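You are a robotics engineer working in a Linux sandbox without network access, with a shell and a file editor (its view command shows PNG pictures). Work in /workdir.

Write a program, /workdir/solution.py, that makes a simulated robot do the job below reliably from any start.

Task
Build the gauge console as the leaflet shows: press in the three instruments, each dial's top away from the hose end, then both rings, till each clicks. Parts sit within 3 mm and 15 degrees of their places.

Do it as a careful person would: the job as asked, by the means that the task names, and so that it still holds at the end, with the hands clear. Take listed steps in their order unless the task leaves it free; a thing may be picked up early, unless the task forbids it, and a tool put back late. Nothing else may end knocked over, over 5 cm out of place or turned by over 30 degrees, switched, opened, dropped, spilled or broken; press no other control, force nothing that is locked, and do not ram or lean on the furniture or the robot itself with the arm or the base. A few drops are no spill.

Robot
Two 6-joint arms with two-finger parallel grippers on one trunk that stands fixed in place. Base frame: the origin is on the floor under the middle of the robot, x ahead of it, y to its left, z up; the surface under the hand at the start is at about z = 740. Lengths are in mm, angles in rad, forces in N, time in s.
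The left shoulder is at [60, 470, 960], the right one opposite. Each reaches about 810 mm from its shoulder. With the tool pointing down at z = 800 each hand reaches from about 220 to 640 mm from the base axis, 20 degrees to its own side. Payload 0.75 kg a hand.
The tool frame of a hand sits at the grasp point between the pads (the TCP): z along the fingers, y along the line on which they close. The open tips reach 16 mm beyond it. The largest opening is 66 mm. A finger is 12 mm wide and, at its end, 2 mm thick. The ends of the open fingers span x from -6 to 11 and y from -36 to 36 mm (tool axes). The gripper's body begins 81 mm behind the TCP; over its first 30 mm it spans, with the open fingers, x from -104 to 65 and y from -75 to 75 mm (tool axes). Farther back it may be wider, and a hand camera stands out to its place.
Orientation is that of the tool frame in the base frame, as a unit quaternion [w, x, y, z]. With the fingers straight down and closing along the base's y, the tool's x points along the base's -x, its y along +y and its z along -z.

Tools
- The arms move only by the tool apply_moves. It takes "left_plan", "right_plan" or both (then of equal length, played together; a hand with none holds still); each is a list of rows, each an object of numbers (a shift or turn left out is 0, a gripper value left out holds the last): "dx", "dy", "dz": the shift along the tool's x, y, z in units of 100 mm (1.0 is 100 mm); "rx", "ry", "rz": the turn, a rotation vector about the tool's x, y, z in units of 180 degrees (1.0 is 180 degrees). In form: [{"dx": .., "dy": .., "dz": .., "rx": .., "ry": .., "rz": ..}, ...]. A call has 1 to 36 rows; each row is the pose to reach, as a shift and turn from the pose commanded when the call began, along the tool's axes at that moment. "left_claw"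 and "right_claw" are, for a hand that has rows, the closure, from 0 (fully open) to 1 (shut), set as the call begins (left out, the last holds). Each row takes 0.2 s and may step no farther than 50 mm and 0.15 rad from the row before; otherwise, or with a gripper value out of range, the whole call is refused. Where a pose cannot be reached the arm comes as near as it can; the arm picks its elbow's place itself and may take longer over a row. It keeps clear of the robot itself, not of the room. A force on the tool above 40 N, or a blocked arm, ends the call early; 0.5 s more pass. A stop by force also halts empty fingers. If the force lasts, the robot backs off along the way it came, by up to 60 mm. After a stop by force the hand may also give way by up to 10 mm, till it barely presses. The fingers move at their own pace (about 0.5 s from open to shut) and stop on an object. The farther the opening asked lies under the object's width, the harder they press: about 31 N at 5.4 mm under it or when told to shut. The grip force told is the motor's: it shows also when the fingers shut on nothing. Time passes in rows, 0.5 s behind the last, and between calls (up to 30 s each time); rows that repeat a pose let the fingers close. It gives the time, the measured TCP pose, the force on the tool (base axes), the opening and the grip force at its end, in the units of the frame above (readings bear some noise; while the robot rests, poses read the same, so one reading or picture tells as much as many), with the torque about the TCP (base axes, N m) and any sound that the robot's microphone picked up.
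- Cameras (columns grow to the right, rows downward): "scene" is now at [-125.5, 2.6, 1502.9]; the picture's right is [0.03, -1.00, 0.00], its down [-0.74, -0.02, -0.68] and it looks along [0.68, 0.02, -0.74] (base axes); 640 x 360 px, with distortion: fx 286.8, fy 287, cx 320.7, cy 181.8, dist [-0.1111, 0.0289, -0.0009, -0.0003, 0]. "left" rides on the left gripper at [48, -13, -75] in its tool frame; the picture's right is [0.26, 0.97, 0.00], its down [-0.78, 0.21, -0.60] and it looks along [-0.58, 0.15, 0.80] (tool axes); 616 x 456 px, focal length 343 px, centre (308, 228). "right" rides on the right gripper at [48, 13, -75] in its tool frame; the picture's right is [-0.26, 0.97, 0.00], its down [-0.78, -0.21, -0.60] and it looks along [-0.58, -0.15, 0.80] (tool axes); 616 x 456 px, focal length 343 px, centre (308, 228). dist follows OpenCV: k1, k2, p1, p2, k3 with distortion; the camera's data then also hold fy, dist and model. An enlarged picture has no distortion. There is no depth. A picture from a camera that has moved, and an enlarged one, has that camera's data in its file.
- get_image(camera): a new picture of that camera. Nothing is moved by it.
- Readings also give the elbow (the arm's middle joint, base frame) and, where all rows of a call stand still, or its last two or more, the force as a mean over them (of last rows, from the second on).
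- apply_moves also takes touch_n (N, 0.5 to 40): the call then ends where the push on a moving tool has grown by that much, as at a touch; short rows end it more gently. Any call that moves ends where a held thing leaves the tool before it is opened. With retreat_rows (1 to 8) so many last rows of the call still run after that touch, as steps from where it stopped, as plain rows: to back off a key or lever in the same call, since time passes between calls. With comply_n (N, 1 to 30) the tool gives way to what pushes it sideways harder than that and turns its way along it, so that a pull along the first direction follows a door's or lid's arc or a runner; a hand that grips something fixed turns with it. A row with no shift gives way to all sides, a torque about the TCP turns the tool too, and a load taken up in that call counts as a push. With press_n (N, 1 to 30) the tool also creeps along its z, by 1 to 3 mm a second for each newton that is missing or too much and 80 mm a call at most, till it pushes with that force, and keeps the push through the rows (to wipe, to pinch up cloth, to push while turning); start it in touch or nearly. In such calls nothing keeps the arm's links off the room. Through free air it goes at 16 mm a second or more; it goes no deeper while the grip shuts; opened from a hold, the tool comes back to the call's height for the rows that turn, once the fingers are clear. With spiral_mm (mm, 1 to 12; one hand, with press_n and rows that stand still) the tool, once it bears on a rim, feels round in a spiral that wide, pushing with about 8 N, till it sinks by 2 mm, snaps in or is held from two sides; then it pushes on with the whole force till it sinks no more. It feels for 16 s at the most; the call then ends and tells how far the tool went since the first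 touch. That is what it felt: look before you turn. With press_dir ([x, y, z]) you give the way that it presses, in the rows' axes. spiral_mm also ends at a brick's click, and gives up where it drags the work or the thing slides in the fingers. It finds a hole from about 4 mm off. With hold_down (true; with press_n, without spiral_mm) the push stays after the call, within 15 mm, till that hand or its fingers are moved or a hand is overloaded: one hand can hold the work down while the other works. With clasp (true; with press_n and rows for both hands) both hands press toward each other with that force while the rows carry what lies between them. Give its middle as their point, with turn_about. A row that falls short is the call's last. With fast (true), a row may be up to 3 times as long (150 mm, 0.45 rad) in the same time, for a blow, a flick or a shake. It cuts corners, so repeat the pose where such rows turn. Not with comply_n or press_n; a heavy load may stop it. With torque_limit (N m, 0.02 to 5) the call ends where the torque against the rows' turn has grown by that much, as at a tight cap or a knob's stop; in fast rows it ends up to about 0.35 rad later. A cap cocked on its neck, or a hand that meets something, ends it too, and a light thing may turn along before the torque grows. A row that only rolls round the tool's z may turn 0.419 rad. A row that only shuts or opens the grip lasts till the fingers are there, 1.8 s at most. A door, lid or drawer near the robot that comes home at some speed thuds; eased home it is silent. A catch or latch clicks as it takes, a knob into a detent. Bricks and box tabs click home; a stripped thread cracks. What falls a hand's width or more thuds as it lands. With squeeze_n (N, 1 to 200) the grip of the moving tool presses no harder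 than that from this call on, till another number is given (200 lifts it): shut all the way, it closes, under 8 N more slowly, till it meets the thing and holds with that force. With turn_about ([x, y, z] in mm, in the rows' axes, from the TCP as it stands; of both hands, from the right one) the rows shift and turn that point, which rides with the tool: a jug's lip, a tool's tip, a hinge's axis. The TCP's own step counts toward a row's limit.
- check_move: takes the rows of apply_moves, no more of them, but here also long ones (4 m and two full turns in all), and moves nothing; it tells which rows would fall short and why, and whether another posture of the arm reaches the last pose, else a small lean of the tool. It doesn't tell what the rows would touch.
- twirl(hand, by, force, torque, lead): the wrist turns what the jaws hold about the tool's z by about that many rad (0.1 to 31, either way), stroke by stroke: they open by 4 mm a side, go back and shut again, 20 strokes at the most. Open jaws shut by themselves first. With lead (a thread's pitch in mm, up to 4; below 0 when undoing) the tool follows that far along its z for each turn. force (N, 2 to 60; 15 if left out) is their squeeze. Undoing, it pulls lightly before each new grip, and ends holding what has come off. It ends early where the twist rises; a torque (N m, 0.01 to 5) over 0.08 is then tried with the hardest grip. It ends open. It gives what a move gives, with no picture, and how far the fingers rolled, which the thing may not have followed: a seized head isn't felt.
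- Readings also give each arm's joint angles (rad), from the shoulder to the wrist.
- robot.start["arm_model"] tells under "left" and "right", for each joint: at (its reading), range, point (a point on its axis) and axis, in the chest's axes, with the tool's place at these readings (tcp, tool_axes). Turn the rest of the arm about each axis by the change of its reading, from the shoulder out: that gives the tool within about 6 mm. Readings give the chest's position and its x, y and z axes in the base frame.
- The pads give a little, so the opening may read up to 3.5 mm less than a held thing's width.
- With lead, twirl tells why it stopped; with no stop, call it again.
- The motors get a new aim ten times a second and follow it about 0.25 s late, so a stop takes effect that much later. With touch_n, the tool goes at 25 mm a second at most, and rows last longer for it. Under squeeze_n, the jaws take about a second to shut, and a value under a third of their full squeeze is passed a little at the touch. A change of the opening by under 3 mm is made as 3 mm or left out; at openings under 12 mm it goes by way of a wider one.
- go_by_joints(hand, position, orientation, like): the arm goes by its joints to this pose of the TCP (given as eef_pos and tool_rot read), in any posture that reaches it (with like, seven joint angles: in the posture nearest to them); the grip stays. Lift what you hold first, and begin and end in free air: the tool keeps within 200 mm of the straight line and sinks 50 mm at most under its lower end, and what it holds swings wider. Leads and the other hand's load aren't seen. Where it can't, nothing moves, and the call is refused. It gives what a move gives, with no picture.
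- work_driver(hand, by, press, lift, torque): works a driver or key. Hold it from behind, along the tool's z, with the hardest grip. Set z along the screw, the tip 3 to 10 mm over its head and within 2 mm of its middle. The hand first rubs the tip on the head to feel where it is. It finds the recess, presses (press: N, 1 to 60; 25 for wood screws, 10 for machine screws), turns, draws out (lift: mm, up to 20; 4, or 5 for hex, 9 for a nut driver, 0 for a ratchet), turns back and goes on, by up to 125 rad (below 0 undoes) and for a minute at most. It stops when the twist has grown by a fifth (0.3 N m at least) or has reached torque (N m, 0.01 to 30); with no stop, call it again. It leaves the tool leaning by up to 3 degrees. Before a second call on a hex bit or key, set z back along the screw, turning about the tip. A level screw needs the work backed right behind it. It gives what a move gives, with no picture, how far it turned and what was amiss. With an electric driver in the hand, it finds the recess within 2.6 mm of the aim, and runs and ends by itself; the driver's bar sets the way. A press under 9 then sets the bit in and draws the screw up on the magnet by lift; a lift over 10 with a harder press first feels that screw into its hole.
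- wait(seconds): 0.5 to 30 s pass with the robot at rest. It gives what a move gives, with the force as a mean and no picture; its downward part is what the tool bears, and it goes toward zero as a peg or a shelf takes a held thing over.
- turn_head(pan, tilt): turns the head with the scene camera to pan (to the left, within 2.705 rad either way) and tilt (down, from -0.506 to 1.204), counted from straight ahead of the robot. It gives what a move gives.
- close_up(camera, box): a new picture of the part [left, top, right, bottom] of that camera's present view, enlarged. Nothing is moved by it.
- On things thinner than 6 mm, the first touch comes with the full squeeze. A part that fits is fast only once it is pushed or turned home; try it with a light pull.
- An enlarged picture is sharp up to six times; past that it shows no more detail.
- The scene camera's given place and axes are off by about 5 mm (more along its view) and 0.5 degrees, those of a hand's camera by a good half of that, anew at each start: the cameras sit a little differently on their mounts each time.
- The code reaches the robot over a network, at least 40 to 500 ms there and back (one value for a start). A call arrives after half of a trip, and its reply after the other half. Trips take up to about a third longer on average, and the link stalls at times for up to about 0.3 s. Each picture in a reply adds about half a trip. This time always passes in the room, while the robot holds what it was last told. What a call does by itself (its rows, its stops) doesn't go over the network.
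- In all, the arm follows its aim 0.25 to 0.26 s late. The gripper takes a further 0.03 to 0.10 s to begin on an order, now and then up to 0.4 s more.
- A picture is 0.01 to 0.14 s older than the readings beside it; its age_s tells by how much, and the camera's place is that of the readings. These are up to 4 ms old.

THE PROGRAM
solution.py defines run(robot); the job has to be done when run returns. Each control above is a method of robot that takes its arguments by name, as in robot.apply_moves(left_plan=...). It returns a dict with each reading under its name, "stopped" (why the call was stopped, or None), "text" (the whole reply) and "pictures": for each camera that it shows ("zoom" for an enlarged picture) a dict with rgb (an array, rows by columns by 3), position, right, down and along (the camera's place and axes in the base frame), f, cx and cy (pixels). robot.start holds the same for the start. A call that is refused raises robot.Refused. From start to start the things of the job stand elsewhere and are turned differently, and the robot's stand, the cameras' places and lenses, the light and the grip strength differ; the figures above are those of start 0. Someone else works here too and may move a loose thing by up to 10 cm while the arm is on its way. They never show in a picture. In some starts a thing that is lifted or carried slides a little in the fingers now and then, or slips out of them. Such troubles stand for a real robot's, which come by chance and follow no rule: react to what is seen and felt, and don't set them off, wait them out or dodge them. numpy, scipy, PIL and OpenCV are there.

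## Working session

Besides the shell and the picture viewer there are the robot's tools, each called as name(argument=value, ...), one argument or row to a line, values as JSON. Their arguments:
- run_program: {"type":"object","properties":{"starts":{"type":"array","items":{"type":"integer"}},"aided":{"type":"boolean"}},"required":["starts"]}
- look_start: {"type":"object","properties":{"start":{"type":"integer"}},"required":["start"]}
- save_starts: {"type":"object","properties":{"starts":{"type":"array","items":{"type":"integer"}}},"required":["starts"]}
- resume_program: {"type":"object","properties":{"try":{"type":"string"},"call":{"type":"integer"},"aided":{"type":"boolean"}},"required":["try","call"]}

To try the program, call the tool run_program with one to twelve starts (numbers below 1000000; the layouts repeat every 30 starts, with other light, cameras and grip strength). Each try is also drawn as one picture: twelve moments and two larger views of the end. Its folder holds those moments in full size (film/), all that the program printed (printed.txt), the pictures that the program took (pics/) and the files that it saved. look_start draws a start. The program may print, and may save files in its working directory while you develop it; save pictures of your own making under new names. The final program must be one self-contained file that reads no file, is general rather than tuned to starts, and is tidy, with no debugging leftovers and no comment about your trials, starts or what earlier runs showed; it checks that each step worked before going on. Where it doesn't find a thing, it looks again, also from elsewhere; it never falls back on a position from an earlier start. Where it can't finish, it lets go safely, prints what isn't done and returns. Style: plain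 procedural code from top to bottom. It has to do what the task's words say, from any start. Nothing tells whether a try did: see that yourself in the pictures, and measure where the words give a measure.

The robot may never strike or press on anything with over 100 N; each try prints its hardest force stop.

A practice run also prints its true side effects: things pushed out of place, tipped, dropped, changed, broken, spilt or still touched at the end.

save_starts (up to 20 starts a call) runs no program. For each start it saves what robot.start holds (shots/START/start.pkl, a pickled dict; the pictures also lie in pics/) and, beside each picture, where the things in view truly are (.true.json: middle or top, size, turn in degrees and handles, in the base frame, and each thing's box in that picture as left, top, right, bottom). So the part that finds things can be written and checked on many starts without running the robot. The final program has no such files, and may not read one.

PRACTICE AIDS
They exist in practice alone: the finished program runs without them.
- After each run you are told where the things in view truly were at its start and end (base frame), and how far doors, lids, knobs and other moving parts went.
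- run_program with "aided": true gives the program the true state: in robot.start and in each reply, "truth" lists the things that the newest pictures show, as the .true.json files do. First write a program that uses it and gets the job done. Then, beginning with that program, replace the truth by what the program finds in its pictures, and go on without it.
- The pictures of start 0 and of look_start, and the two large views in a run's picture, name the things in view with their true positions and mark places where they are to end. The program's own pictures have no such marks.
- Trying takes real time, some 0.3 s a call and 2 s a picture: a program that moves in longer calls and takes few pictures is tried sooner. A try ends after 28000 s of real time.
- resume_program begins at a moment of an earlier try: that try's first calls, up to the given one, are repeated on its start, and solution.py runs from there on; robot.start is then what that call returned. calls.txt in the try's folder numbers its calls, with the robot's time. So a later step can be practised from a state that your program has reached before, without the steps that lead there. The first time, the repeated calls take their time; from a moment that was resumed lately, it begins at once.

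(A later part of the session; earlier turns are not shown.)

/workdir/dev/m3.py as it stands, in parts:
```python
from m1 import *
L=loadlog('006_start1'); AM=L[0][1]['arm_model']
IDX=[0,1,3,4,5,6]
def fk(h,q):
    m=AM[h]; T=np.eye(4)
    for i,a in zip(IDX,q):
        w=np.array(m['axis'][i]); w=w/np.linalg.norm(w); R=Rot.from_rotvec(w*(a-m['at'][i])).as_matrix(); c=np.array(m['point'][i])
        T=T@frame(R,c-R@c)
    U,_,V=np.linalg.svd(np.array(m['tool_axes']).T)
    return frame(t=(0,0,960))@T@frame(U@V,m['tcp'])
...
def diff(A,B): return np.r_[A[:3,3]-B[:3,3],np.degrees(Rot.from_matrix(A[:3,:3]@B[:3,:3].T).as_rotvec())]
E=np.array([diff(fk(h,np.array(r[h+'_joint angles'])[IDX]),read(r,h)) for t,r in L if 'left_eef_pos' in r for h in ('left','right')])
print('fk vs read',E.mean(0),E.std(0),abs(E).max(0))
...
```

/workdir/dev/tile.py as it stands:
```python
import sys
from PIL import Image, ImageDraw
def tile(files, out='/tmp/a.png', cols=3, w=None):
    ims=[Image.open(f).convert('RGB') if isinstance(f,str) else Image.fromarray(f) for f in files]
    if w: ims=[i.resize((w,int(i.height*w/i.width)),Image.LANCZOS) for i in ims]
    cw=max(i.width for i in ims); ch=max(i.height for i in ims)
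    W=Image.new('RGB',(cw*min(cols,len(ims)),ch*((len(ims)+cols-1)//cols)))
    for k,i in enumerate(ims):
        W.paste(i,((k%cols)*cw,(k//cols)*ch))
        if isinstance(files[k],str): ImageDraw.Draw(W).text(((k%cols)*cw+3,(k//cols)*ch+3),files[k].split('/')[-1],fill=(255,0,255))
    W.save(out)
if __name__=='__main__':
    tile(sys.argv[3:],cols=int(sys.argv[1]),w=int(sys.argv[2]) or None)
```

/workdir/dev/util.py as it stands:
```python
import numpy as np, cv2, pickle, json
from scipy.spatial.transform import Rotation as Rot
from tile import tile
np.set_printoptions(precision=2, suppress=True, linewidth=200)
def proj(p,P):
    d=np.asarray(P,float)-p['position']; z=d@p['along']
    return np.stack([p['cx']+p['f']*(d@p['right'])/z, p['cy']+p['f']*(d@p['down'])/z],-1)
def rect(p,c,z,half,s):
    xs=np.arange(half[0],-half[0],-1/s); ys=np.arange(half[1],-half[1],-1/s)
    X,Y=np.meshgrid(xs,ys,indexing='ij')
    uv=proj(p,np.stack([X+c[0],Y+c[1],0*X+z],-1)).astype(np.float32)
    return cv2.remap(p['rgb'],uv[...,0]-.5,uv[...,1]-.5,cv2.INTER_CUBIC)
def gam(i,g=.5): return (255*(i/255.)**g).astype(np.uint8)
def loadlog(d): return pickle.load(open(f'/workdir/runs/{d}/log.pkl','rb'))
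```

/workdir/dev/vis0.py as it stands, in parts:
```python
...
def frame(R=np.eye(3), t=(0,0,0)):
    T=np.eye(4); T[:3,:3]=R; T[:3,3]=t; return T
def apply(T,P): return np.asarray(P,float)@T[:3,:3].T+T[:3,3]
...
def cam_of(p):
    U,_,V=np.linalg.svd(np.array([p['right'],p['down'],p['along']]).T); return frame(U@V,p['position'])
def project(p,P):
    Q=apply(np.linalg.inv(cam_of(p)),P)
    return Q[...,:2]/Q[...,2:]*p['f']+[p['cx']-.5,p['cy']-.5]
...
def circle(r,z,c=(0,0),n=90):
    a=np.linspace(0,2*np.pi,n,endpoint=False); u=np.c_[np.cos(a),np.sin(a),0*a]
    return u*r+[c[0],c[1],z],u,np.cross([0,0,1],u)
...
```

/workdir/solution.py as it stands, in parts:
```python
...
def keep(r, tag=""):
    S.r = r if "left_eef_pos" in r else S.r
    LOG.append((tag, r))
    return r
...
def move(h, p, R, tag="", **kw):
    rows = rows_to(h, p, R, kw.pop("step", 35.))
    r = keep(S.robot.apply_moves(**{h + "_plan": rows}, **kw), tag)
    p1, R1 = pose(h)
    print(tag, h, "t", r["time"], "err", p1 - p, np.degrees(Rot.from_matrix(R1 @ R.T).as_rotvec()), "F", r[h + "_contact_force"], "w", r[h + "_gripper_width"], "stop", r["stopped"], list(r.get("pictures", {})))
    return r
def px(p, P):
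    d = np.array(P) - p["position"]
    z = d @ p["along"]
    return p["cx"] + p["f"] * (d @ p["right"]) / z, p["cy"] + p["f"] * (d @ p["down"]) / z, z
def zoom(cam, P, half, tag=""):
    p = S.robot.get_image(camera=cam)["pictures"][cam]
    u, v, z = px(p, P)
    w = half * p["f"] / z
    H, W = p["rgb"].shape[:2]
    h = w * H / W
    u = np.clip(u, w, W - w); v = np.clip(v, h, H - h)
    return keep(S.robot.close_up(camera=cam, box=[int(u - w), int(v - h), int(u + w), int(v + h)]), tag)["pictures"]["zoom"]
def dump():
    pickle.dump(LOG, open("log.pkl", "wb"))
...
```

View /tmp/a.png

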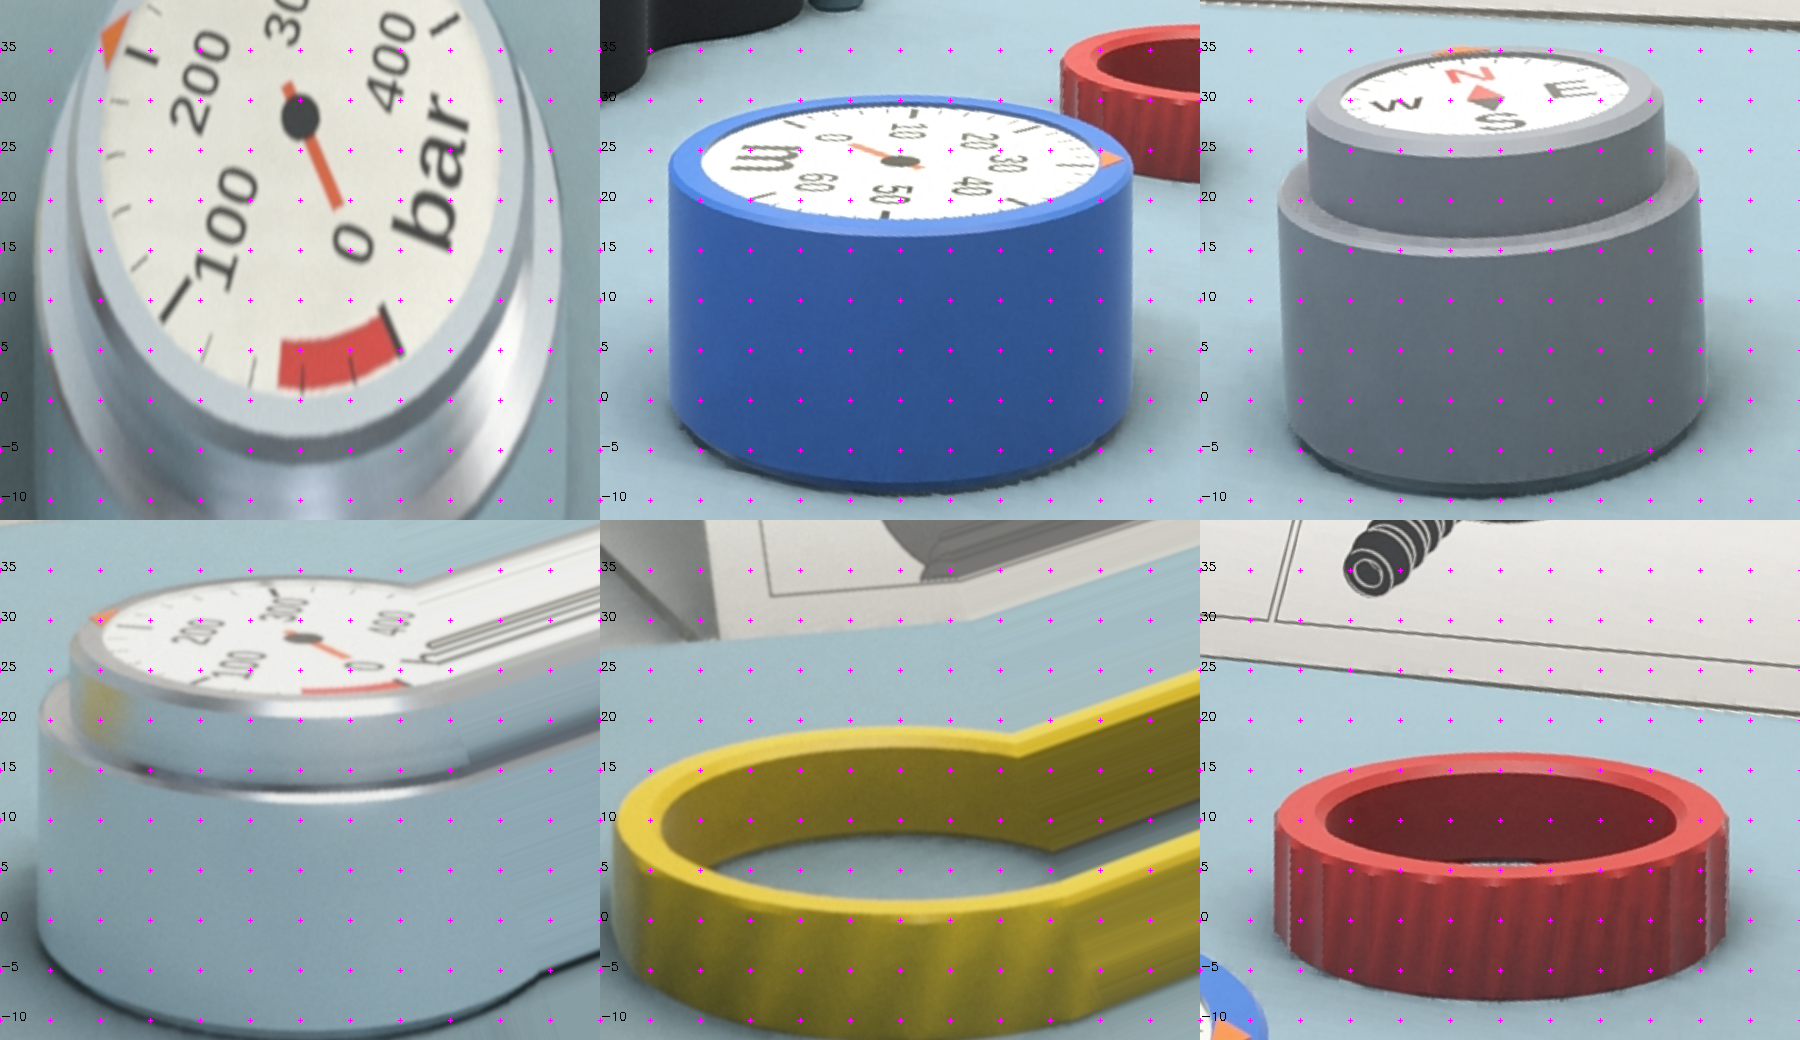

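View /tmp/b.png

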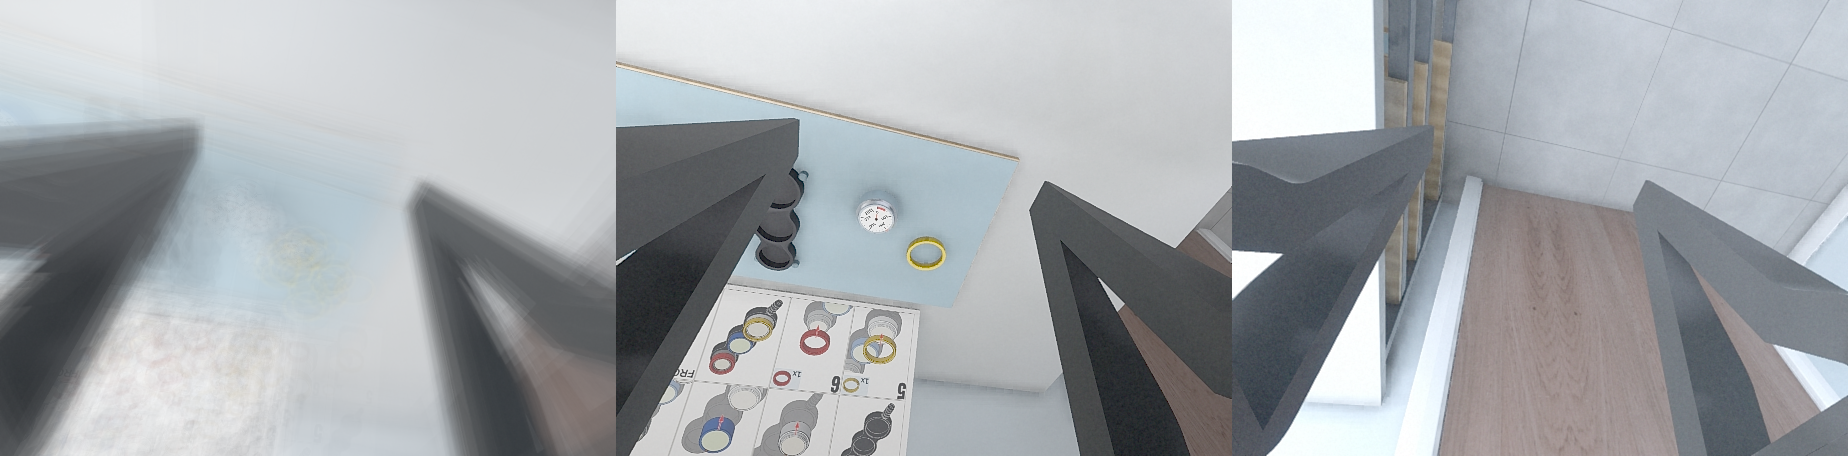

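```bash
cd /workdir/dev; cat > m5.py <<'EOF'
from util import *
from vis0 import *
def read(r,h):
    q=r[h+'_tool_rot']; return frame(Rot.from_quat(q[1:]+q[:1]).as_matrix(),r[h+'_eef_pos'])
res={}
for h in ('left','right'):
    M=[];C=[]
    for s in range(30):
        d=pickle.load(open(f'../shots/{s}/start.pkl','rb')); p=d['pictures'][h]; T=read(d,h)
        m=np.linalg.inv(T)@cam_of(p); M.append(np.r_[m[:3,3],m[:3,:3].T.ravel(),p['f']])
        g=cv2.GaussianBlur(p['rgb'].max(2),(0,0),1)
        mk=(g<75).astype(np.uint8)
        n,lab=cv2.connectedComponents(cv2.morphologyEx(mk,cv2.MORPH_OPEN,np.ones((3,3))))
        row=[]
        for sg in (-1,1):
            q=project(p,apply(T,[0,sg*34,2])); l=lab[int(q[1]),int(q[0])]
            if l==0: row.append(np.full((6,3),np.nan)); continue
            c=max(cv2.findContours((lab==l).astype(np.uint8),0,1)[0],key=len)[:,0].astype(float)
            ray=np.c_[(c+.5-[p['cx'],p['cy']])/p['f'],np.ones(len(c))]@m[:3,:3].T
            P=m[:3,3]+ray*((sg*33-m[1,3])/ray[:,1])[:,None]; P=P[(P[:,2]>-45)&(P[:,2]<25)&(abs(P[:,0])<40)]
            pts=[P[np.argmax(P@v)] for v in ([-1,0,1],[1,0,3])]
            for z in (0,-15,-30,-40):
                k=P[(abs(P[:,2]-z)<1)]; pts.append(k[np.argmin(k[:,0])] if len(k) else np.full(3,np.nan))
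            row.append(np.array(pts))
        C.append(row)
    C=np.array(C); M=np.array(M); print(h,M.mean(0).round(4).tolist(),M.std(0).round(3).tolist())
    print(np.nanmedian(C,0).reshape(2,-1)); print(np.nanstd(C,0).reshape(2,-1))
EOF
python3 m5.py
```

```text
left [48.211, -12.8753, -74.7407, 0.2563, 0.9666, -0.0008, -0.7759, 0.2053, -0.5966, -0.5765, 0.1535, 0.8026, 342.7] [0.438, 0.541, 0.158, 0.001, 0.0, 0.001, 0.001, 0.001, 0.001, 0.001, 0.001, 0.001, 0.0]
[[-13.09 -33.    17.     7.26 -33.    20.17  -7.84 -33.    -0.17 -11.8  -33.   -14.97  -7.32 -33.   -30.52  -7.98 -33.   -40.65]
 [ -0.71  33.    16.65   7.79  33.    16.54  -5.    33.    -0.67  -8.24  33.   -15.63 -11.48  33.   -30.71 -13.8   33.   -40.74]]
[[17.47  0.    9.53  8.16  0.    4.96 15.63  0.    0.6   8.75  0.    0.68  4.13  0.    0.73  3.96  0.    0.65]
 [ 3.25  0.    3.87  4.08  0.    3.76  2.64  0.    0.36  2.61  0.    0.28  2.57  0.    0.27  2.55  0.    0.21]]
right [48.3437, 12.9084, -73.7256, -0.2562, 0.9666, 0.0001, -0.7758, -0.2055, -0.5966, -0.5766, -0.1529, 0.8026, 342.7] [0.983, 0.826, 0.235, 0.001, 0.0, 0.001, 0.001, 0.001, 0.001, 0.001, 0.001, 0.001, 0.0]
[[ -1.22 -33.    17.     6.7  -33.    17.26  -4.79 -33.    -0.7   -8.53 -33.   -15.69 -12.09 -33.   -30.49 -14.2  -33.   -40.73]
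 [ -6.51  33.    19.28   6.83  33.    20.7   -7.36  33.    -0.45  -8.4   33.   -15.46  -8.04  33.   -30.19  -8.26  33.   -40.69]]
[[10.18  0.    7.73  4.98  0.    4.71  6.72  0.    0.57  7.31  0.    0.61  3.06  0.    0.47  3.58  0.    0.48]
 [14.38  0.    8.42  6.08  0.    6.1  13.6   0.    0.5   7.65  0.    0.6   5.32  0.    0.68  5.09  0.    0.62]]
```

```bash
cd /workdir/dev; cat > core.py <<'EOF'
import cv2
import numpy as np
from scipy.optimize import least_squares
from scipy.spatial.transform import Rotation as Rot

UP = np.array([0.0, 0.0, 1.0])
HANDS = ("left", "right")
JOINTS = [0, 1, 3, 4, 5, 6]
BOARD_Z = 751.0
CUP_X, CUP_R, CUP_FLOOR, BOOT_H = (0.0, 58.0, 110.0), (26.0, 23.0, 20.0), 6.5, 17.8
PARTS = {
    "pressure gauge": dict(r=26.0, h=29.0, neck=23.0, dial=19.7, cup=0, ticks=np.arange(-2, 3) * 67.5),
    "depth gauge": dict(r=23.0, h=24.0, neck=23.0, dial=19.7, cup=1, ticks=np.arange(-3, 4) * 45.0),
    "compass": dict(r=20.0, h=29.0, neck=17.0, dial=13.8, cup=2, ticks=[]),
    "guard ring": dict(r=28.1, h=11.0, bore=23.4, cup=0, hue=(1.0, 0.5, -1.5)),
    "compass bezel": dict(r=22.3, h=11.0, bore=17.4, cup=2, hue=(1.0, -0.5, -0.5)),
}
SHOULDER_H = 21.0

robot = None
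now = {}
arm = {}
world = {}


# ---------------------------------------------------------------- geometry

def frame(R=np.eye(3), t=(0, 0, 0)):
    T = np.eye(4)
    T[:3, :3], T[:3, 3] = R, t
    return T


def turn(v):
    return cv2.Rodrigues(np.asarray(v, float))[0]


def upright(p, yaw=0.0):
    return frame(turn(UP * yaw), p)


def carry(T, P):
    return np.asarray(P, float) @ T[:3, :3].T + T[:3, 3]


def inv(T):
    return frame(T[:3, :3].T, -T[:3, :3].T @ T[:3, 3])


def nudge(T, x):
    return frame(turn(x[3:]) @ T[:3, :3], T[:3, 3] + x[:3])


def shifted(T, d):
    return frame(T[:3, :3], T[:3, 3] + d)


def gap(A, B):
    """The shift and the turn that take pose B to pose A."""
    return np.r_[A[:3, 3] - B[:3, 3], Rot.from_matrix(A[:3, :3] @ B[:3, :3].T).as_rotvec()]


def squared(M):
    U, _, V = np.linalg.svd(M)
    return U @ V


def size(v):
    return np.linalg.norm(v, axis=-1)


def unit(v):
    return v / (size(v)[..., None] + 1e-12)


def wrap(a):
    return (a + np.pi) % (2 * np.pi) - np.pi


def yaw_of(T):
    return np.arctan2(T[1, 0] - T[0, 1], T[0, 0] + T[1, 1])


def tilt_of(T):
    return np.arccos(np.clip(T[2, 2], -1, 1))


def leaning(heading, lean):
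    """Tool axes with the fingers leaning by lean from straight down toward heading, closing level."""
    return turn(UP * heading) @ turn([0, np.pi - lean, 0])


# ---------------------------------------------------------------- pictures

def camera_of(pic):
    return frame(squared(np.array([pic["right"], pic["down"], pic["along"]]).T), pic["position"])


def view_of(pic, pose):
    """A picture together with the best known pose of its camera."""
    rgb = np.asarray(pic["rgb"], np.float32)
    return dict(rgb=rgb, soft=cv2.GaussianBlur(np.sqrt(rgb * 255), (0, 0), 0.8), pose=pose,
                f=pic["f"], centre=np.array([pic["cx"], pic["cy"]]) - 0.5)


def project(view, P):
    Q = carry(inv(view["pose"]), P)
    return Q[..., :2] / np.maximum(Q[..., 2:], 1.0) * view["f"] + view["centre"]


def sample(image, uv):
    flat = uv.reshape(-1, uv.shape[-2], 2).astype(np.float32)
    out = cv2.remap(image, flat[..., 0], flat[..., 1], cv2.INTER_LINEAR, borderMode=cv2.BORDER_REPLICATE)
    return out.reshape(uv.shape[:-1] + image.shape[2:])


def inside(view, uv, rim=3):
    return ((uv > rim) & (uv < np.array(view["rgb"].shape[1::-1]) - 1 - rim)).all(-1)


def rays(n=72):
    a = (np.arange(n) + 0.5) * 2 * np.pi / n
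    return np.c_[np.cos(a), np.sin(a), 0 * a]


def outline(name, eye, marks=True):
    """Edges of a thing seen from eye (its own frame): rows of point, tangent, outward way, colour step."""
    rows, u = [], rays()
    t = np.cross(UP, u)
    light = np.ones(3)

    def add(P, along, out, step, keep=slice(None)):
        rows.append(np.hstack([np.broadcast_to(a, P.shape) for a in (P, along, out, step)])[keep])

    def rim(r, z, out, up, step, x=0.0, round_=0.7, keep=True, crease=False):
        P = u * (r - out * round_) + [x, 0, z - up * round_]
        sight = unit(eye - P)
        wall, face = (sight * u).sum(1) * out, sight[:, 2] * up
        n = unit(np.cross(sight, t))
        n *= np.sign((n * (u * out + UP * up)).sum(1))[:, None]
        if crease:
            add(P + round_ * unit(u * out + UP * up), t, UP * up - u * out, step, (wall > 0.3) & (face > 0.1) & keep)
        else:
            add(P + round_ * n, t, n, step, (wall * face < 0) & (abs(wall) > 0.05) & keep)

    def wall(r, z0, z1, step, x=0.0):
        d = eye[:2] - [x, 0]
        if size(d) > 1.3 * r:
            for side in (-1, 1):
                a = np.arctan2(d[1], d[0]) + side * np.arccos(r / size(d))
                out = np.array([np.cos(a), np.sin(a), 0])
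                if name != "boot" or abs(out[0]) < 0.4 or (out[0] > 0 and x == CUP_X[2]):
                    add(out * r + [x, 0, 0] + np.outer(np.arange(z0, z1, 2.0), UP), UP, out, step)

    def seen_through(r, z, top, mouth, x=0.0):
        P = u * r + [0, 0, z]
        return size((P + (eye - [x, 0, 0] - P) * (top - z) / (eye[2] - z))[:, :2]) < mouth - 1

    if name == "boot":
        for k, (x, r) in enumerate(zip(CUP_X, CUP_R)):
            free = ((u[:, 0] < 0.45) | (k == 2)) & (u[:, 0] > (-0.9 if k == 0 else -0.45))
            rim(r + G["wall"], BOOT_H, 1, 1, -light, x, G["round"], free)
            rim(r + G["wall"], 0, 1, -1, -light, x, G["foot"], free)
            wall(r + G["wall"], 3, 16, -light, x)
            if k not in world.get("filled", ()):
                rim(r + G["play"], BOOT_H, -1, 1, -light, x, G["lip"], crease=True)
                add(u * (r + G["play"]) + [x, 0, G["floor"]], t, u, light, seen_through(r, CUP_FLOOR, BOOT_H, r - 1, x))
        return np.vstack(rows)
    part = PARTS[name]
    r, h = part["r"], part["h"]
    if "bore" in part:
        hue, bore = np.array(part["hue"]), part["bore"]
        rim(r, h, 1, 1, hue)
        rim(r, 0, 1, -1, hue)
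        wall(r, 1.5, h - 1, hue)
        rim(bore, h, -1, 1, hue, round_=1.5, keep=seen_through(bore, h, 0, bore))
        rim(bore, 0, -1, -1, hue, round_=1.5, keep=seen_through(bore, 0, h, bore))
        rim(bore, h - 1, -1, 1, -light, round_=0.0, crease=True)
        return np.vstack(rows)
    dial, neck = part["dial"], part["neck"]
    if eye[2] > h + 0.12 * size(eye[:2]):
        far = ((eye - u * dial) * u).sum(1) < 0
        add(u * dial + np.outer(h - 0.5 * far, UP), t, u, light)
        if marks and len(part["ticks"]):
            add(u[::6] * 2.0 + UP * (h - 0.5), t[::6], u[::6], -light)
            for a in np.radians(part["ticks"]):
                out, side = np.array([np.cos(a), np.sin(a), 0]), np.array([-np.sin(a), np.cos(a), 0])
                for s in (-1, 1):
                    add(np.outer([16.3, 18.0], out) + s * 0.5 * side + UP * (h - 0.5), out, s * side, -light)
    rim(neck, h, 1, 1, 0 * light, round_=1.2)
    rim(r, 0, 1, -1, 0 * light, round_=1.2)
    wall(r, 2, SHOULDER_H - 1, 0 * light)
    if neck < r:
        wall(neck, h - 5, h - 1, 0 * light)
        rim(r, SHOULDER_H, 1, 1, 0 * light, round_=1.0,
            keep=~seen_through(r, SHOULDER_H, h, neck + 2) & ~seen_through(r, SHOULDER_H, h - 4, neck + 2))
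    return np.vstack(rows)


G = dict(wall=5.0, round=1.5, foot=1.0, play=0.3, lip=0.8, floor=6.5)


def edges_in(view, name, T, hidden=None, marks=True):
    """The model's edges at pose T: its rows, where they fall in the picture, and their normals there."""
    E = outline(name, carry(inv(T), view["pose"][:3, 3]), marks)
    uv, ahead, out = (project(view, carry(T, E[:, :3] + 0.1 * d)) for d in (0, E[:, 3:6], E[:, 6:9]))
    n = unit((ahead - uv)[:, ::-1] * [1, -1])
    n *= np.sign((n * (out - uv)).sum(1))[:, None]
    keep = np.ones(len(E), bool) if hidden is None else sample(hidden, uv[None])[0] == 0
    return E[keep], uv[keep], n[keep]


def find_edges(view, uv, n, step, reach):
    """How far along its normal the picture's edge lies from each model edge, and how strong it is."""
    s = np.arange(-reach - 1, reach + 1.01, 0.5)
    t = n[:, ::-1] * [-1, 1]
    line = sum(sample(view["soft"], uv[:, None] + s[:, None] * n[:, None] + k * t[:, None]) for k in (-1.5, 0, 1.5)) / 3
    drop, s = line[:, :-2] - line[:, 2:], s[1:-1]
    m = size(drop) * ((drop * step[:, None]).sum(2) >= 0)
    k = np.argmax((m * np.exp(-0.5 * (s / reach) ** 2))[:, 1:-1], 1) + 1
    a, b, c = (m[np.arange(len(k)), k + j] for j in (-1, 0, 1))
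    peak = (b >= a) & (b >= c) & inside(view, uv)
    return s[k] + 0.25 * np.clip((a - c) / np.minimum(a - 2 * b + c, -1e-6), -2, 2), b * peak


def search(view, name, T, reach, hidden=None, scales=(1.0,), rolls=(0.0,)):
    """Slide the model over the picture by up to reach mm; the pose where its edges fit best."""
    C = view["pose"]
    px = view["f"] / size(T[:3, 3] - C[:3, 3])
    blur = max(1.0, min(0.7 * px, reach * px / 30))
    image = cv2.GaussianBlur(view["soft"], (0, 0), blur)
    gx, gy = (cv2.Sobel(image, -1, a, 1 - a) * blur / 8 for a in (1, 0))
    steps = np.arange(-reach * px, reach * px + 1, 1.4 * blur)
    shifts = np.stack(np.meshgrid(steps, steps), -1).reshape(-1, 2)
    best = (-1.0, T, np.zeros(2))
    for scale in scales:
        for roll in rolls:
            sight = T[:3, 3] - C[:3, 3]
            guess = frame(turn(unit(sight) * roll) @ T[:3, :3], C[:3, 3] + sight * scale)
            E, uv, n = edges_in(view, name, guess, hidden, marks=False)
            E, uv, n = (a[::max(1, len(E) // 70)] for a in (E, uv, n))
            if len(E) < 8:
                continue
            at = uv + shifts[:, None]
            x, y = sample(gx, at), sample(gy, at)
            across, along = size(x * n[:, :1] + y * n[:, 1:]), size(x * n[:, 1:] - y * n[:, :1])
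            right_way = ((x * n[:, :1] + y * n[:, 1:]) * E[:, 9:]).sum(2) <= 0
            score = (np.sqrt(np.clip(across - along, 0, 12)) * right_way * inside(view, at)).mean(1)
            if score.max() > best[0]:
                best = (score.max(), guess, shifts[score.argmax()])
    _, guess, shift = best
    Q = carry(inv(C), guess[:3, 3])
    swing = np.cross(unit(Q), unit(Q + np.r_[shift * Q[2] / view["f"], 0]))
    return C @ frame(turn(swing)) @ inv(C) @ guess


def refine(views, name, T, prior=None, spread=(30, 30, 30, 0.1, 0.1, 0.3), reaches=(1.8, 1.2, 0.8, 0.5, 0.4, 0.4)):
    """Fit the pose to the edges in (view, hidden) pairs; the pose and the share of edges that agree."""
    prior = T if prior is None else prior
    share = 0.0
    for reach_mm in reaches:
        A, b, w = [], [], []
        for view, hidden in views:
            E, uv, n = edges_in(view, name, T, hidden)
            keep = inside(view, uv)
            E, uv, n = E[keep], uv[keep], n[keep]
            if len(E) < 8:
                continue
            px = view["f"] / size(T[:3, 3] - view["pose"][:3, 3])
            reach = max(2.0, reach_mm * px)
            d, strength = find_edges(view, uv, n, E[:, 9:], reach)
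            tiny = np.diag([0.01] * 3 + [0.0005] * 3)
            J = [((project(view, carry(nudge(T, x), E[:, :3])) - uv) * n).sum(1) / x.sum() for x in tiny]
            A.append(np.array(J).T / reach)
            b.append(d / reach)
            w.append(np.clip((strength - 1.5) / 6, 0, 1))
        if not A:
            return T, 0.0
        A, b, w = np.vstack(A), np.concatenate(b), np.concatenate(w)
        pull, x = np.diag(1 / np.square(spread)), np.zeros(6)
        for width in (0.8, 0.5, 0.3, 0.25, 0.25):
            k = w / (1 + ((b - A @ x) / width) ** 2) ** 2 / 0.4 ** 2
            x = np.linalg.solve(A.T * k @ A + pull, A.T * k @ b + pull @ gap(prior, T))
        T = nudge(T, x)
        share = np.mean((abs(b - A @ x) < 0.5) * (w > 0.2))
    return T, share


def dial_top(view, name, T):
    """The pose turned so that its x points at the orange mark on the rim, and how plain the mark is."""
    part, u = PARTS[name], rays(180)
    P = u[None] * (part["dial"] + np.array([0.6, 1.1, 1.6]))[:, None, None] + UP * part["h"]
    rgb = sample(view["rgb"], project(view, carry(T, P)))
    orange = ((rgb[..., 0] - rgb[..., 2]) / (rgb.max(2) + 20)).mean(0)
    orange = cv2.GaussianBlur(np.tile(orange, 3)[None], (0, 0), 1.5)[0, 180:360] - np.median(orange)
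    mark = u[orange.argmax()]
    middle = (u * (np.maximum(orange - 0.6 * orange.max(), 0) * (u @ mark > 0.9))[:, None]).sum(0)
    return T @ upright((0, 0, 0), np.arctan2(middle[1], middle[0])), orange.max()


# ---------------------------------------------------------------- the arms

def load_arm(hand):
    model = robot.start["arm_model"][hand]
    chest = frame(squared(np.array(robot.start["chest axes"]).T), robot.start["chest position"])
    points = carry(chest, np.array(model["point"])[JOINTS])
    arm[hand] = dict(
        at=np.array(model["at"])[JOINTS], range=np.array(model["range"])[JOINTS], points=points,
        axes=unit(np.array(model["axis"])[JOINTS] @ chest[:3, :3].T), shoulder=points[1],
        tool=chest @ frame(squared(np.array(model["tool_axes"]).T), model["tcp"]),
        mount=inv(reading(hand)) @ camera_of(robot.start["pictures"][hand]),
        errors=np.zeros(18), sightings=[])


def reading(hand):
    w, x, y, z = now[hand + "_tool_rot"]
    return frame(Rot.from_quat([x, y, z, w]).as_matrix(), now[hand + "_eef_pos"])


def links(hand, q):
    """The tool's pose at joint angles q, with each joint's place and axis."""
    a, T, places, axes = arm[hand], np.eye(4), [], []
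    for point, axis, angle in zip(a["points"], a["axes"], q - a["at"]):
        places.append(carry(T, point))
        axes.append(T[:3, :3] @ axis)
        R = turn(axis * angle)
        T = T @ frame(R, point - R @ point)
    return T @ a["tool"], np.array(places), np.array(axes)


def true_tool(hand, q, errors=None):
    """The tool's true pose at motor angles q: the joints sit askew and sag under the arm's weight."""
    e = arm[hand]["errors"] if errors is None else errors
    T, places, axes = links(hand, q)
    lever = np.cross(T[:3, 3] - places, -UP)
    sag = (lever * axes).sum(1) * [0, e[6] / 600, e[7] / 400, e[8] / 200, e[8] / 200, 0]
    return shifted(links(hand, q + e[:6] + sag)[0], e[9:12])


def true_mount(hand, errors=None):
    return nudge(arm[hand]["mount"], (arm[hand]["errors"] if errors is None else errors)[12:])


def solve_joints(hand, T, q, pose_at):
    for _ in range(12):
        here, (_, places, axes) = pose_at(q), links(hand, q)
        miss = gap(T, here) * [1, 1, 1, 200, 200, 200]
        if size(miss) < 0.02:
            break
        J = np.vstack([np.cross(axes, here[:3, 3] - places).T, 200 * axes.T])
        step = np.linalg.solve(J.T @ J + 4 * np.eye(6), J.T @ miss)
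        q = q + step / max(1.0, abs(step).max() / 0.5)
    return q, size(miss)


def motors(hand):
    q = np.array(now[hand + "_joint angles"])[JOINTS]
    return solve_joints(hand, reading(hand), q, lambda v: links(hand, v)[0])[0]


def tool(hand):
    return true_tool(hand, motors(hand))


def posture(hand, T):
    """Motor angles, elbow up, that put the tool truly at T, and the room left to the arm's limits in rad."""
    a = arm[hand]
    tool_length, upper, fore = (size(p - q) for p, q in (
        (a["tool"][:3, 3], a["points"][4]), (a["points"][2], a["points"][1]), (a["points"][4], a["points"][2])))
    wrist = T[:3, 3] - T[:3, 2] * tool_length - a["shoulder"] - a["errors"][9:12]
    reach = size(wrist)
    if not 150 < reach < upper + fore - 0.5:
        return None, -1 - abs(reach - upper - fore) / 100

    def spread(v):
        r = size(v)
        return np.array([np.arctan2(v[1], v[0]) * a["axes"][0][2],
                         -np.arcsin(v[2] / r) - np.arccos((upper ** 2 + r ** 2 - fore ** 2) / (2 * upper * r)),
                         np.arccos((r ** 2 - upper ** 2 - fore ** 2) / (2 * upper * fore))])

    angles = spread(wrist)
    q = a["at"] + np.r_[angles - spread(a["points"][4] - a["shoulder"]), 0, 0, 0]
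    q[3:] = 0
    straight, _, axes = links(hand, q)
    basis = np.c_[axes[3], axes[4], np.cross(axes[3], axes[4])]
    roll, pitch, spin = Rot.from_matrix(squared(basis.T @ T[:3, :3] @ straight[:3, :3].T @ basis)).as_euler("XYX")
    q[3:] = roll, pitch, spin * np.sign(axes[3] @ axes[5])
    q, miss = solve_joints(hand, T, q - a["errors"][:6], lambda v: true_tool(hand, v))
    bend = q[2] - 0.197
    room = min((q - a["range"][:, 0]).min(), (a["range"][:, 1] - q).min(), bend - 0.12, q[4] - 0.1, 2.0 - abs(q[3]))
    return q, room if miss < 1 else -1.0


def calibrate(hand):
    """Fit the arm's errors to all its sightings of the boot."""
    spread = np.r_[[0.04] * 3, [0.07] * 3, [0.015] * 3, 8, 8, 4, [2.5] * 3, [0.005] * 3]

    def misses(x):
        out = [x]
        for q, seen in arm[hand]["sightings"]:
            T = true_tool(hand, q, x * spread) @ true_mount(hand, x * spread) @ seen
            out.append(gap(T @ BOOT_MIDDLE, world["boot"] @ BOOT_MIDDLE) / [1, 1, 1, 0.006, 0.006, 0.006])
        return np.concatenate(out)

    fit = least_squares(misses, arm[hand]["errors"] / spread, max_nfev=10)
    arm[hand]["errors"] = fit.x * spread
    return abs(fit.fun[18:]).max()


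BOOT_MIDDLE = upright((55, 0, 10))


def call(method, **arguments):
    reply = getattr(robot, method)(**arguments)
    if "left_eef_pos" in reply:
        now.update(reply)
    return reply


def move(hand, targets, step=30.0, hold=0, **options):
    """Move straight through the true poses in targets, as steps from where the hand is read to be."""
    start = here = reading(hand)
    rows = []
    for T in targets:
        q, _ = posture(hand, T)
        aim = links(hand, q)[0]
        d = gap(aim, here)
        n = int(max(1, np.ceil(size(d[:3]) / step), np.ceil(size(d[3:]) / 0.12)))
        for k in range(1, n + 1):
            local = gap(inv(start) @ nudge(here, d * k / n), np.eye(4)) / np.repeat([100, np.pi], 3)
            rows.append(dict(zip(("dx", "dy", "dz", "rx", "ry", "rz"), local.tolist())))
        here = aim
    if "claw" in options:
        options[hand + "_claw"] = options.pop("claw")
    if "press_dir" in options:
        options["press_dir"] = (start[:3, :3].T @ options["press_dir"]).tolist()
    return call("apply_moves", **{hand + "_plan": rows + rows[-1:] * hold}, **options)


def look(hand, P, half):
    """An enlarged picture from the hand's camera that spans half mm to each side of P."""
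    pic = robot.start["pictures"][hand]
    pose = tool(hand) @ true_mount(hand)
    Q = carry(inv(pose), P)
    whole = np.array(pic["rgb"].shape[1::-1], float)
    span = whole / 2 * np.clip(half * pic["f"] / max(Q[2], 1) / (whole[1] / 2), 1 / 6, 1)
    middle = np.clip(Q[:2] / max(Q[2], 1) * pic["f"] + [pic["cx"], pic["cy"]], span, whole - span)
    box = np.r_[middle - span, middle + span].round().astype(int).tolist()
    return view_of(call("close_up", camera=hand, box=box)["pictures"]["zoom"], pose)


def heading_to(hand, p):
    d = p - arm[hand]["shoulder"]
    return np.arctan2(d[1], d[0])


def facing(hand, P, distance, heading, lean, raised=0.0):
    """The tool pose at which the hand's camera sees P from that far, raised rad off its axis toward the tool's."""
    R, mount = leaning(heading, lean), true_mount(hand)
    sight = mount[:3, :3] @ [0, -np.sin(raised), np.cos(raised)]
    return frame(R, P - R @ (mount[:3, 3] + distance * sight))


def sight_boot(hand, reach):
    middle = carry(world["boot"], BOOT_MIDDLE[:3, 3])
    view = look(hand, middle, 85 + reach)
    wide = reach > 15
    T = search(view, "boot", world["boot"], reach, scales=(0.9, 1, 1.1) if wide else (1,), rolls=(-0.12, 0, 0.12) if wide else (0,))
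    T, share = refine([(view, None)], "boot", T, reaches=(5, 4, 3, 2, 1.2, 0.8, 0.5, 0.4))
    dbg_draw(view, "boot", T, "boot %.2f" % share)
    if share > 0.5:
        arm[hand]["sightings"].append((motors(hand), inv(view["pose"]) @ T))
        worst = calibrate(hand)
        dbg("sight", hand, share, "was off", deg(gap(T @ BOOT_MIDDLE, world["boot"] @ BOOT_MIDDLE)), "worst", worst)
    return share > 0.5
EOF
cat > dbg.py <<'EOF'


import pickle, time
np.set_printoptions(precision=2, suppress=True, linewidth=220)
LOG, DRAWN, TRUTH = [], [], {}
NAMES = {"pressure gauge capsule": "pressure gauge", "depth gauge capsule": "depth gauge", "compass capsule": "compass", "gauge guard ring": "guard ring", "compass bezel": "compass bezel"}
_call = call
def call(method, **a):
    r = _call(method, **a)
    for t in r.get("truth", []) or []:
        if t["name"] in NAMES: TRUTH[NAMES[t["name"]]] = t
    LOG.append((method, a, {k: v for k, v in r.items() if k not in ("pictures",)}))
    extra = [l for l in r["text"].split("\n") if l.split(":")[0] not in r and "joints allow" not in l and method not in ("close_up", "get_image")]
    new = {k: v for k, v in r.items() if k not in robot.start and "joints allow" not in k}
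    if extra or r.get("stopped") or new: dbg("   !", method, r.get("stopped"), extra, new)
    return r
OUT = []
def dbg(*a):
    OUT.append("%6.1f " % now.get("time", 0) + " ".join(("%.2f" % x if isinstance(x, (float, np.floating)) else str(x)) for x in a))
def deg(d): return np.r_[d[:3], np.degrees(d[3:])]
def tr(name):
    t = TRUTH.get(name); return t and (t["centre"], t.get("yaw"), t.get("tilt"))
def dbg_draw(view, name, T, label, hidden=None):
    DRAWN.append(dict(rgb=view["rgb"].astype(np.uint8), pose=view["pose"], f=view["f"], centre=view["centre"], name=name, T=T, label=label, time=now.get("time"), truth=dict(TRUTH), filled=list(world.get("filled", ())),
                      uv=edges_in(view, name, T, hidden)[1] if name else np.zeros((0, 2)), hidden=None if hidden is None else np.packbits(hidden > 0), now={k: v for k, v in now.items() if k not in ("pictures", "truth", "text")}))
_run = run
def run(r):
    for t in r.start.get("truth", []) or []:
        if t["name"] in NAMES: TRUTH[NAMES[t["name"]]] = t
    t0 = time.process_time()
    try:
        _run(r)
    finally:
        dbg("cpu", time.process_time() - t0)
        open("dbg.txt", "w").write("\n".join(OUT) + "\n")
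        pickle.dump(dict(log=LOG, drawn=DRAWN, arm=arm, world=world), open("log.pkl", "wb"))
EOF
cat > show.py <<'EOF'
import sys,glob,pickle,cv2,numpy as np
from tile import tile
d=glob.glob(f'/workdir/runs/{sys.argv[1]}*')[0]; D=pickle.load(open(d+'/log.pkl','rb'))['drawn']
if len(sys.argv)<3:
    print(' | '.join(f"{i} {x['time']:.0f}s {x['label']}" for i,x in enumerate(D))); sys.exit()
idx=eval('np.r_['+sys.argv[2]+']'); cols=int(sys.argv[3]); w=int(sys.argv[4]); ims=[]
for i in idx:
    if i>=len(D): break
    x=D[i]; im=(255*(x['rgb']/255.)**.7).astype(np.uint8)
    for q in x['uv']: cv2.circle(im,(int(np.clip(q[0],-9,2000)*16),int(np.clip(q[1],-9,2000)*16)),20 if w>=500 else 30,(255,0,255),-1,cv2.LINE_AA,4)
    cv2.putText(im,f"{i} {x['time']:.0f}s {x['label']}",(4,22),0,.7,(0,255,0),2); ims.append(im)
tile(ims,cols=cols,w=w)
EOF
cat > e3.py <<'EOF'

def park(hand):
    s = arm[hand]["shoulder"]
    P = np.array([380, s[1] * 0.7, 950])
    move(hand, [frame(leaning(heading_to(hand, P), 0.1), P)])

def setup(r):
    global robot
    robot = r
    now.update(r.start)
    for h in HANDS: load_arm(h)
    world["boot"] = upright((525, 20, BOARD_Z))
    call("turn_head", pan=0.0, tilt=0.8)
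    for h in HANDS: park(h)
    middle = carry(world["boot"], BOOT_MIDDLE[:3, 3])
    for h in HANDS:
        a = heading_to(h, middle)
        for k, (dist, da, lean, raised) in enumerate(((290, 0, 0.15, 0.1), (250, 0.5, 0.45, 0.2), (240, -0.5, 0.45, 0.2), (200, 0, 0.6, 0.3))):
            T = facing(h, middle, dist, a + da, lean, raised)
            dbg(h, T[:3, 3], posture(h, T))
            move(h, [T], hold=2)
            sight_boot(h, 70 if k == 0 else 25 if k < 3 else 10)
        dbg(h, np.degrees(arm[h]["errors"][:9]), arm[h]["errors"][9:15])
        park(h)
EOF
cat > e3b.py <<'EOF'

def run(r):
    setup(r)
    h = "left"
    P = carry(world["boot"], [80, 10, 70])
    T = frame(leaning(heading_to(h, P), 0.72), P)
    for k in range(4):
        move(h, [T], hold=1)
        dbg("go", deg(gap(tool(h), T)), now[h + "_contact_force"])
    def cam():
        view = look(h, carry(world["boot"], [70, 0, 10]), 70)
        B = search(view, "boot", world["boot"], 6)
        B, share = refine([(view, None)], "boot", B)
        dbg_draw(view, "boot", B, "%.2f" % share)
        return world["boot"] @ inv(B) @ tool(h)
    T0, C0 = tool(h), cam()
    dbg("model vs cam", deg(gap(C0, T0)))
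    a = heading_to(h, P)
    rad, tan = np.array([np.cos(a), np.sin(a), 0]), np.array([-np.sin(a), np.cos(a), 0])
    B = np.array([rad, tan, UP])
    for nm, d in (("rad", rad), ("tan", tan), ("up", UP)):
        for s in [1.5] * 5 + [-1.5] * 8 + [1.5] * 3:
            move(h, [shifted(tool(h), d * s)])
            g, c = gap(tool(h), T0), gap(cam(), C0)
            dbg(nm, s, "read", B @ g[:3], np.degrees(B @ g[3:]), "cam-read", B @ (c - g)[:3], np.degrees(B @ (c - g)[3:]), now[h + "_contact_force"])
    for k in range(3):
        call("wait", seconds=3)
        g, c = gap(tool(h), T0), gap(cam(), C0)
        dbg("wait", "read", B @ g[:3], np.degrees(B @ g[3:]), "cam-read", B @ (c - g)[:3], np.degrees(B @ (c - g)[3:]), now[h + "_contact_force"])
EOF
cat > t_ik.py <<'EOF'
import pickle,types,core
from core import *
np.set_printoptions(precision=3,suppress=True)
st=pickle.load(open('../shots/8/start.pkl','rb')); core.robot=types.SimpleNamespace(start=st); now.update(st)
for h in HANDS: load_arm(h); print(motors(h),posture(h,tool(h)))
L=pickle.load(open('../runs/006_start1/log.pkl','rb'))
for t,r in L[::5]:
    if 'left_eef_pos' in r:
        now.update(r)
        for h in HANDS: q,room=posture(h,reading(h)); print(q-np.array(r[h+'_joint angles'])[JOINTS],round(room,2))
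EOF
python3 t_ik.py | head -14; cat core.py e3.py e3b.py dbg.py > ../solution.py
```

```text
[0.75  0.291 1.427 0.001 1.44  0.747] (array([0.75 , 0.291, 1.427, 0.001, 1.44 , 0.747]), np.float64(0.759251481943612))
[-0.743  0.039  1.698 -0.001  1.432 -0.74 ] (array([-0.743,  0.039,  1.698, -0.001,  1.432, -0.74 ]), np.float64(0.767253284408385))
[-0.001 -0.001  0.002 -0.001 -0.001  0.001] 0.55
[ 0.     0.     0.     0.001 -0.001  0.   ] 0.49
[-0.001 -0.001  0.001 -0.001 -0.001  0.002] 0.31
[ 0.001 -0.    -0.    -0.     0.     0.   ] 0.99
[ 0.     0.     0.002  0.006 -0.    -0.005] 0.23
[ 0.001 -0.001 -0.    -0.001 -0.001  0.   ] 1.0
[-0.    -0.002  0.001  0.001  0.    -0.001] 1.01
[ 0.    -0.001  0.001  0.001 -0.002  0.002] 0.5
[ 0.001 -0.     0.001 -0.002  0.     0.   ] 1.01
[ 0.001  0.001 -0.001 -0.001  0.001  0.001] 1.01
[ 0.001 -0.     0.001 -0.    -0.001  0.001] 0.27
[ 0.001  0.001 -0.    -0.001  0.     0.002] 1.01
```

run_program(
  starts=[1],
)

```text
start 1: the program ran to its end; ended at 101 s after 128 calls; force stops 0; side effects: none; picture: runs/007_start1/film.png
truly, at the start (base frame, mm): pressure gauge capsule middle [530.0, 145.0, 765.0], turned -40.0 degrees; depth gauge capsule middle [510.0, -100.0, 763.0], turned -155.0 degrees; compass capsule middle [565.0, -175.0, 765.0], turned -60.0 degrees; gauge guard ring middle [590.0, 225.0, 756.0], turned 90.0 degrees; compass bezel middle [610.0, -95.0, 756.0], turned 90.0 degrees; console boot middle [560.0, 20.0, 760.0], turned -90.0 degrees; console job board middle [565.0, 20.0, 750.0], turned -90.0 degrees
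truly, at the end (base frame, mm): pressure gauge capsule middle [530.0, 145.0, 765.0], turned -40.0 degrees; depth gauge capsule middle [510.0, -100.0, 763.0], turned -155.0 degrees; compass capsule middle [565.0, -175.0, 765.0], turned -60.0 degrees; gauge guard ring middle [590.0, 225.0, 756.0], turned 90.0 degrees; compass bezel middle [610.0, -95.0, 756.0], turned 90.0 degrees; console boot middle [560.0, 20.0, 760.0], turned -90.0 degrees; console job board middle [565.0, 20.0, 750.0], turned -90.0 degrees; gauge console leaflet middle [823.0, 3.0, 873.0], turned -89.0 degrees; blue hose middle [502.0, -405.0, 744.0]; red hose middle [502.0, -523.0, 744.0]; blue hose plug middle [607.0, -373.0, 747.0], turned -90.0 degrees; red hose plug middle [607.0, -491.0, 747.0], turned -90.0 degrees; red hose plug middle [607.0, -555.0, 747.0], turned -90.0 degrees; green hose middle [502.0, -641.0, 744.0]; green hose plug middle [607.0, -609.0, 747.0], turned -90.0 degrees
```

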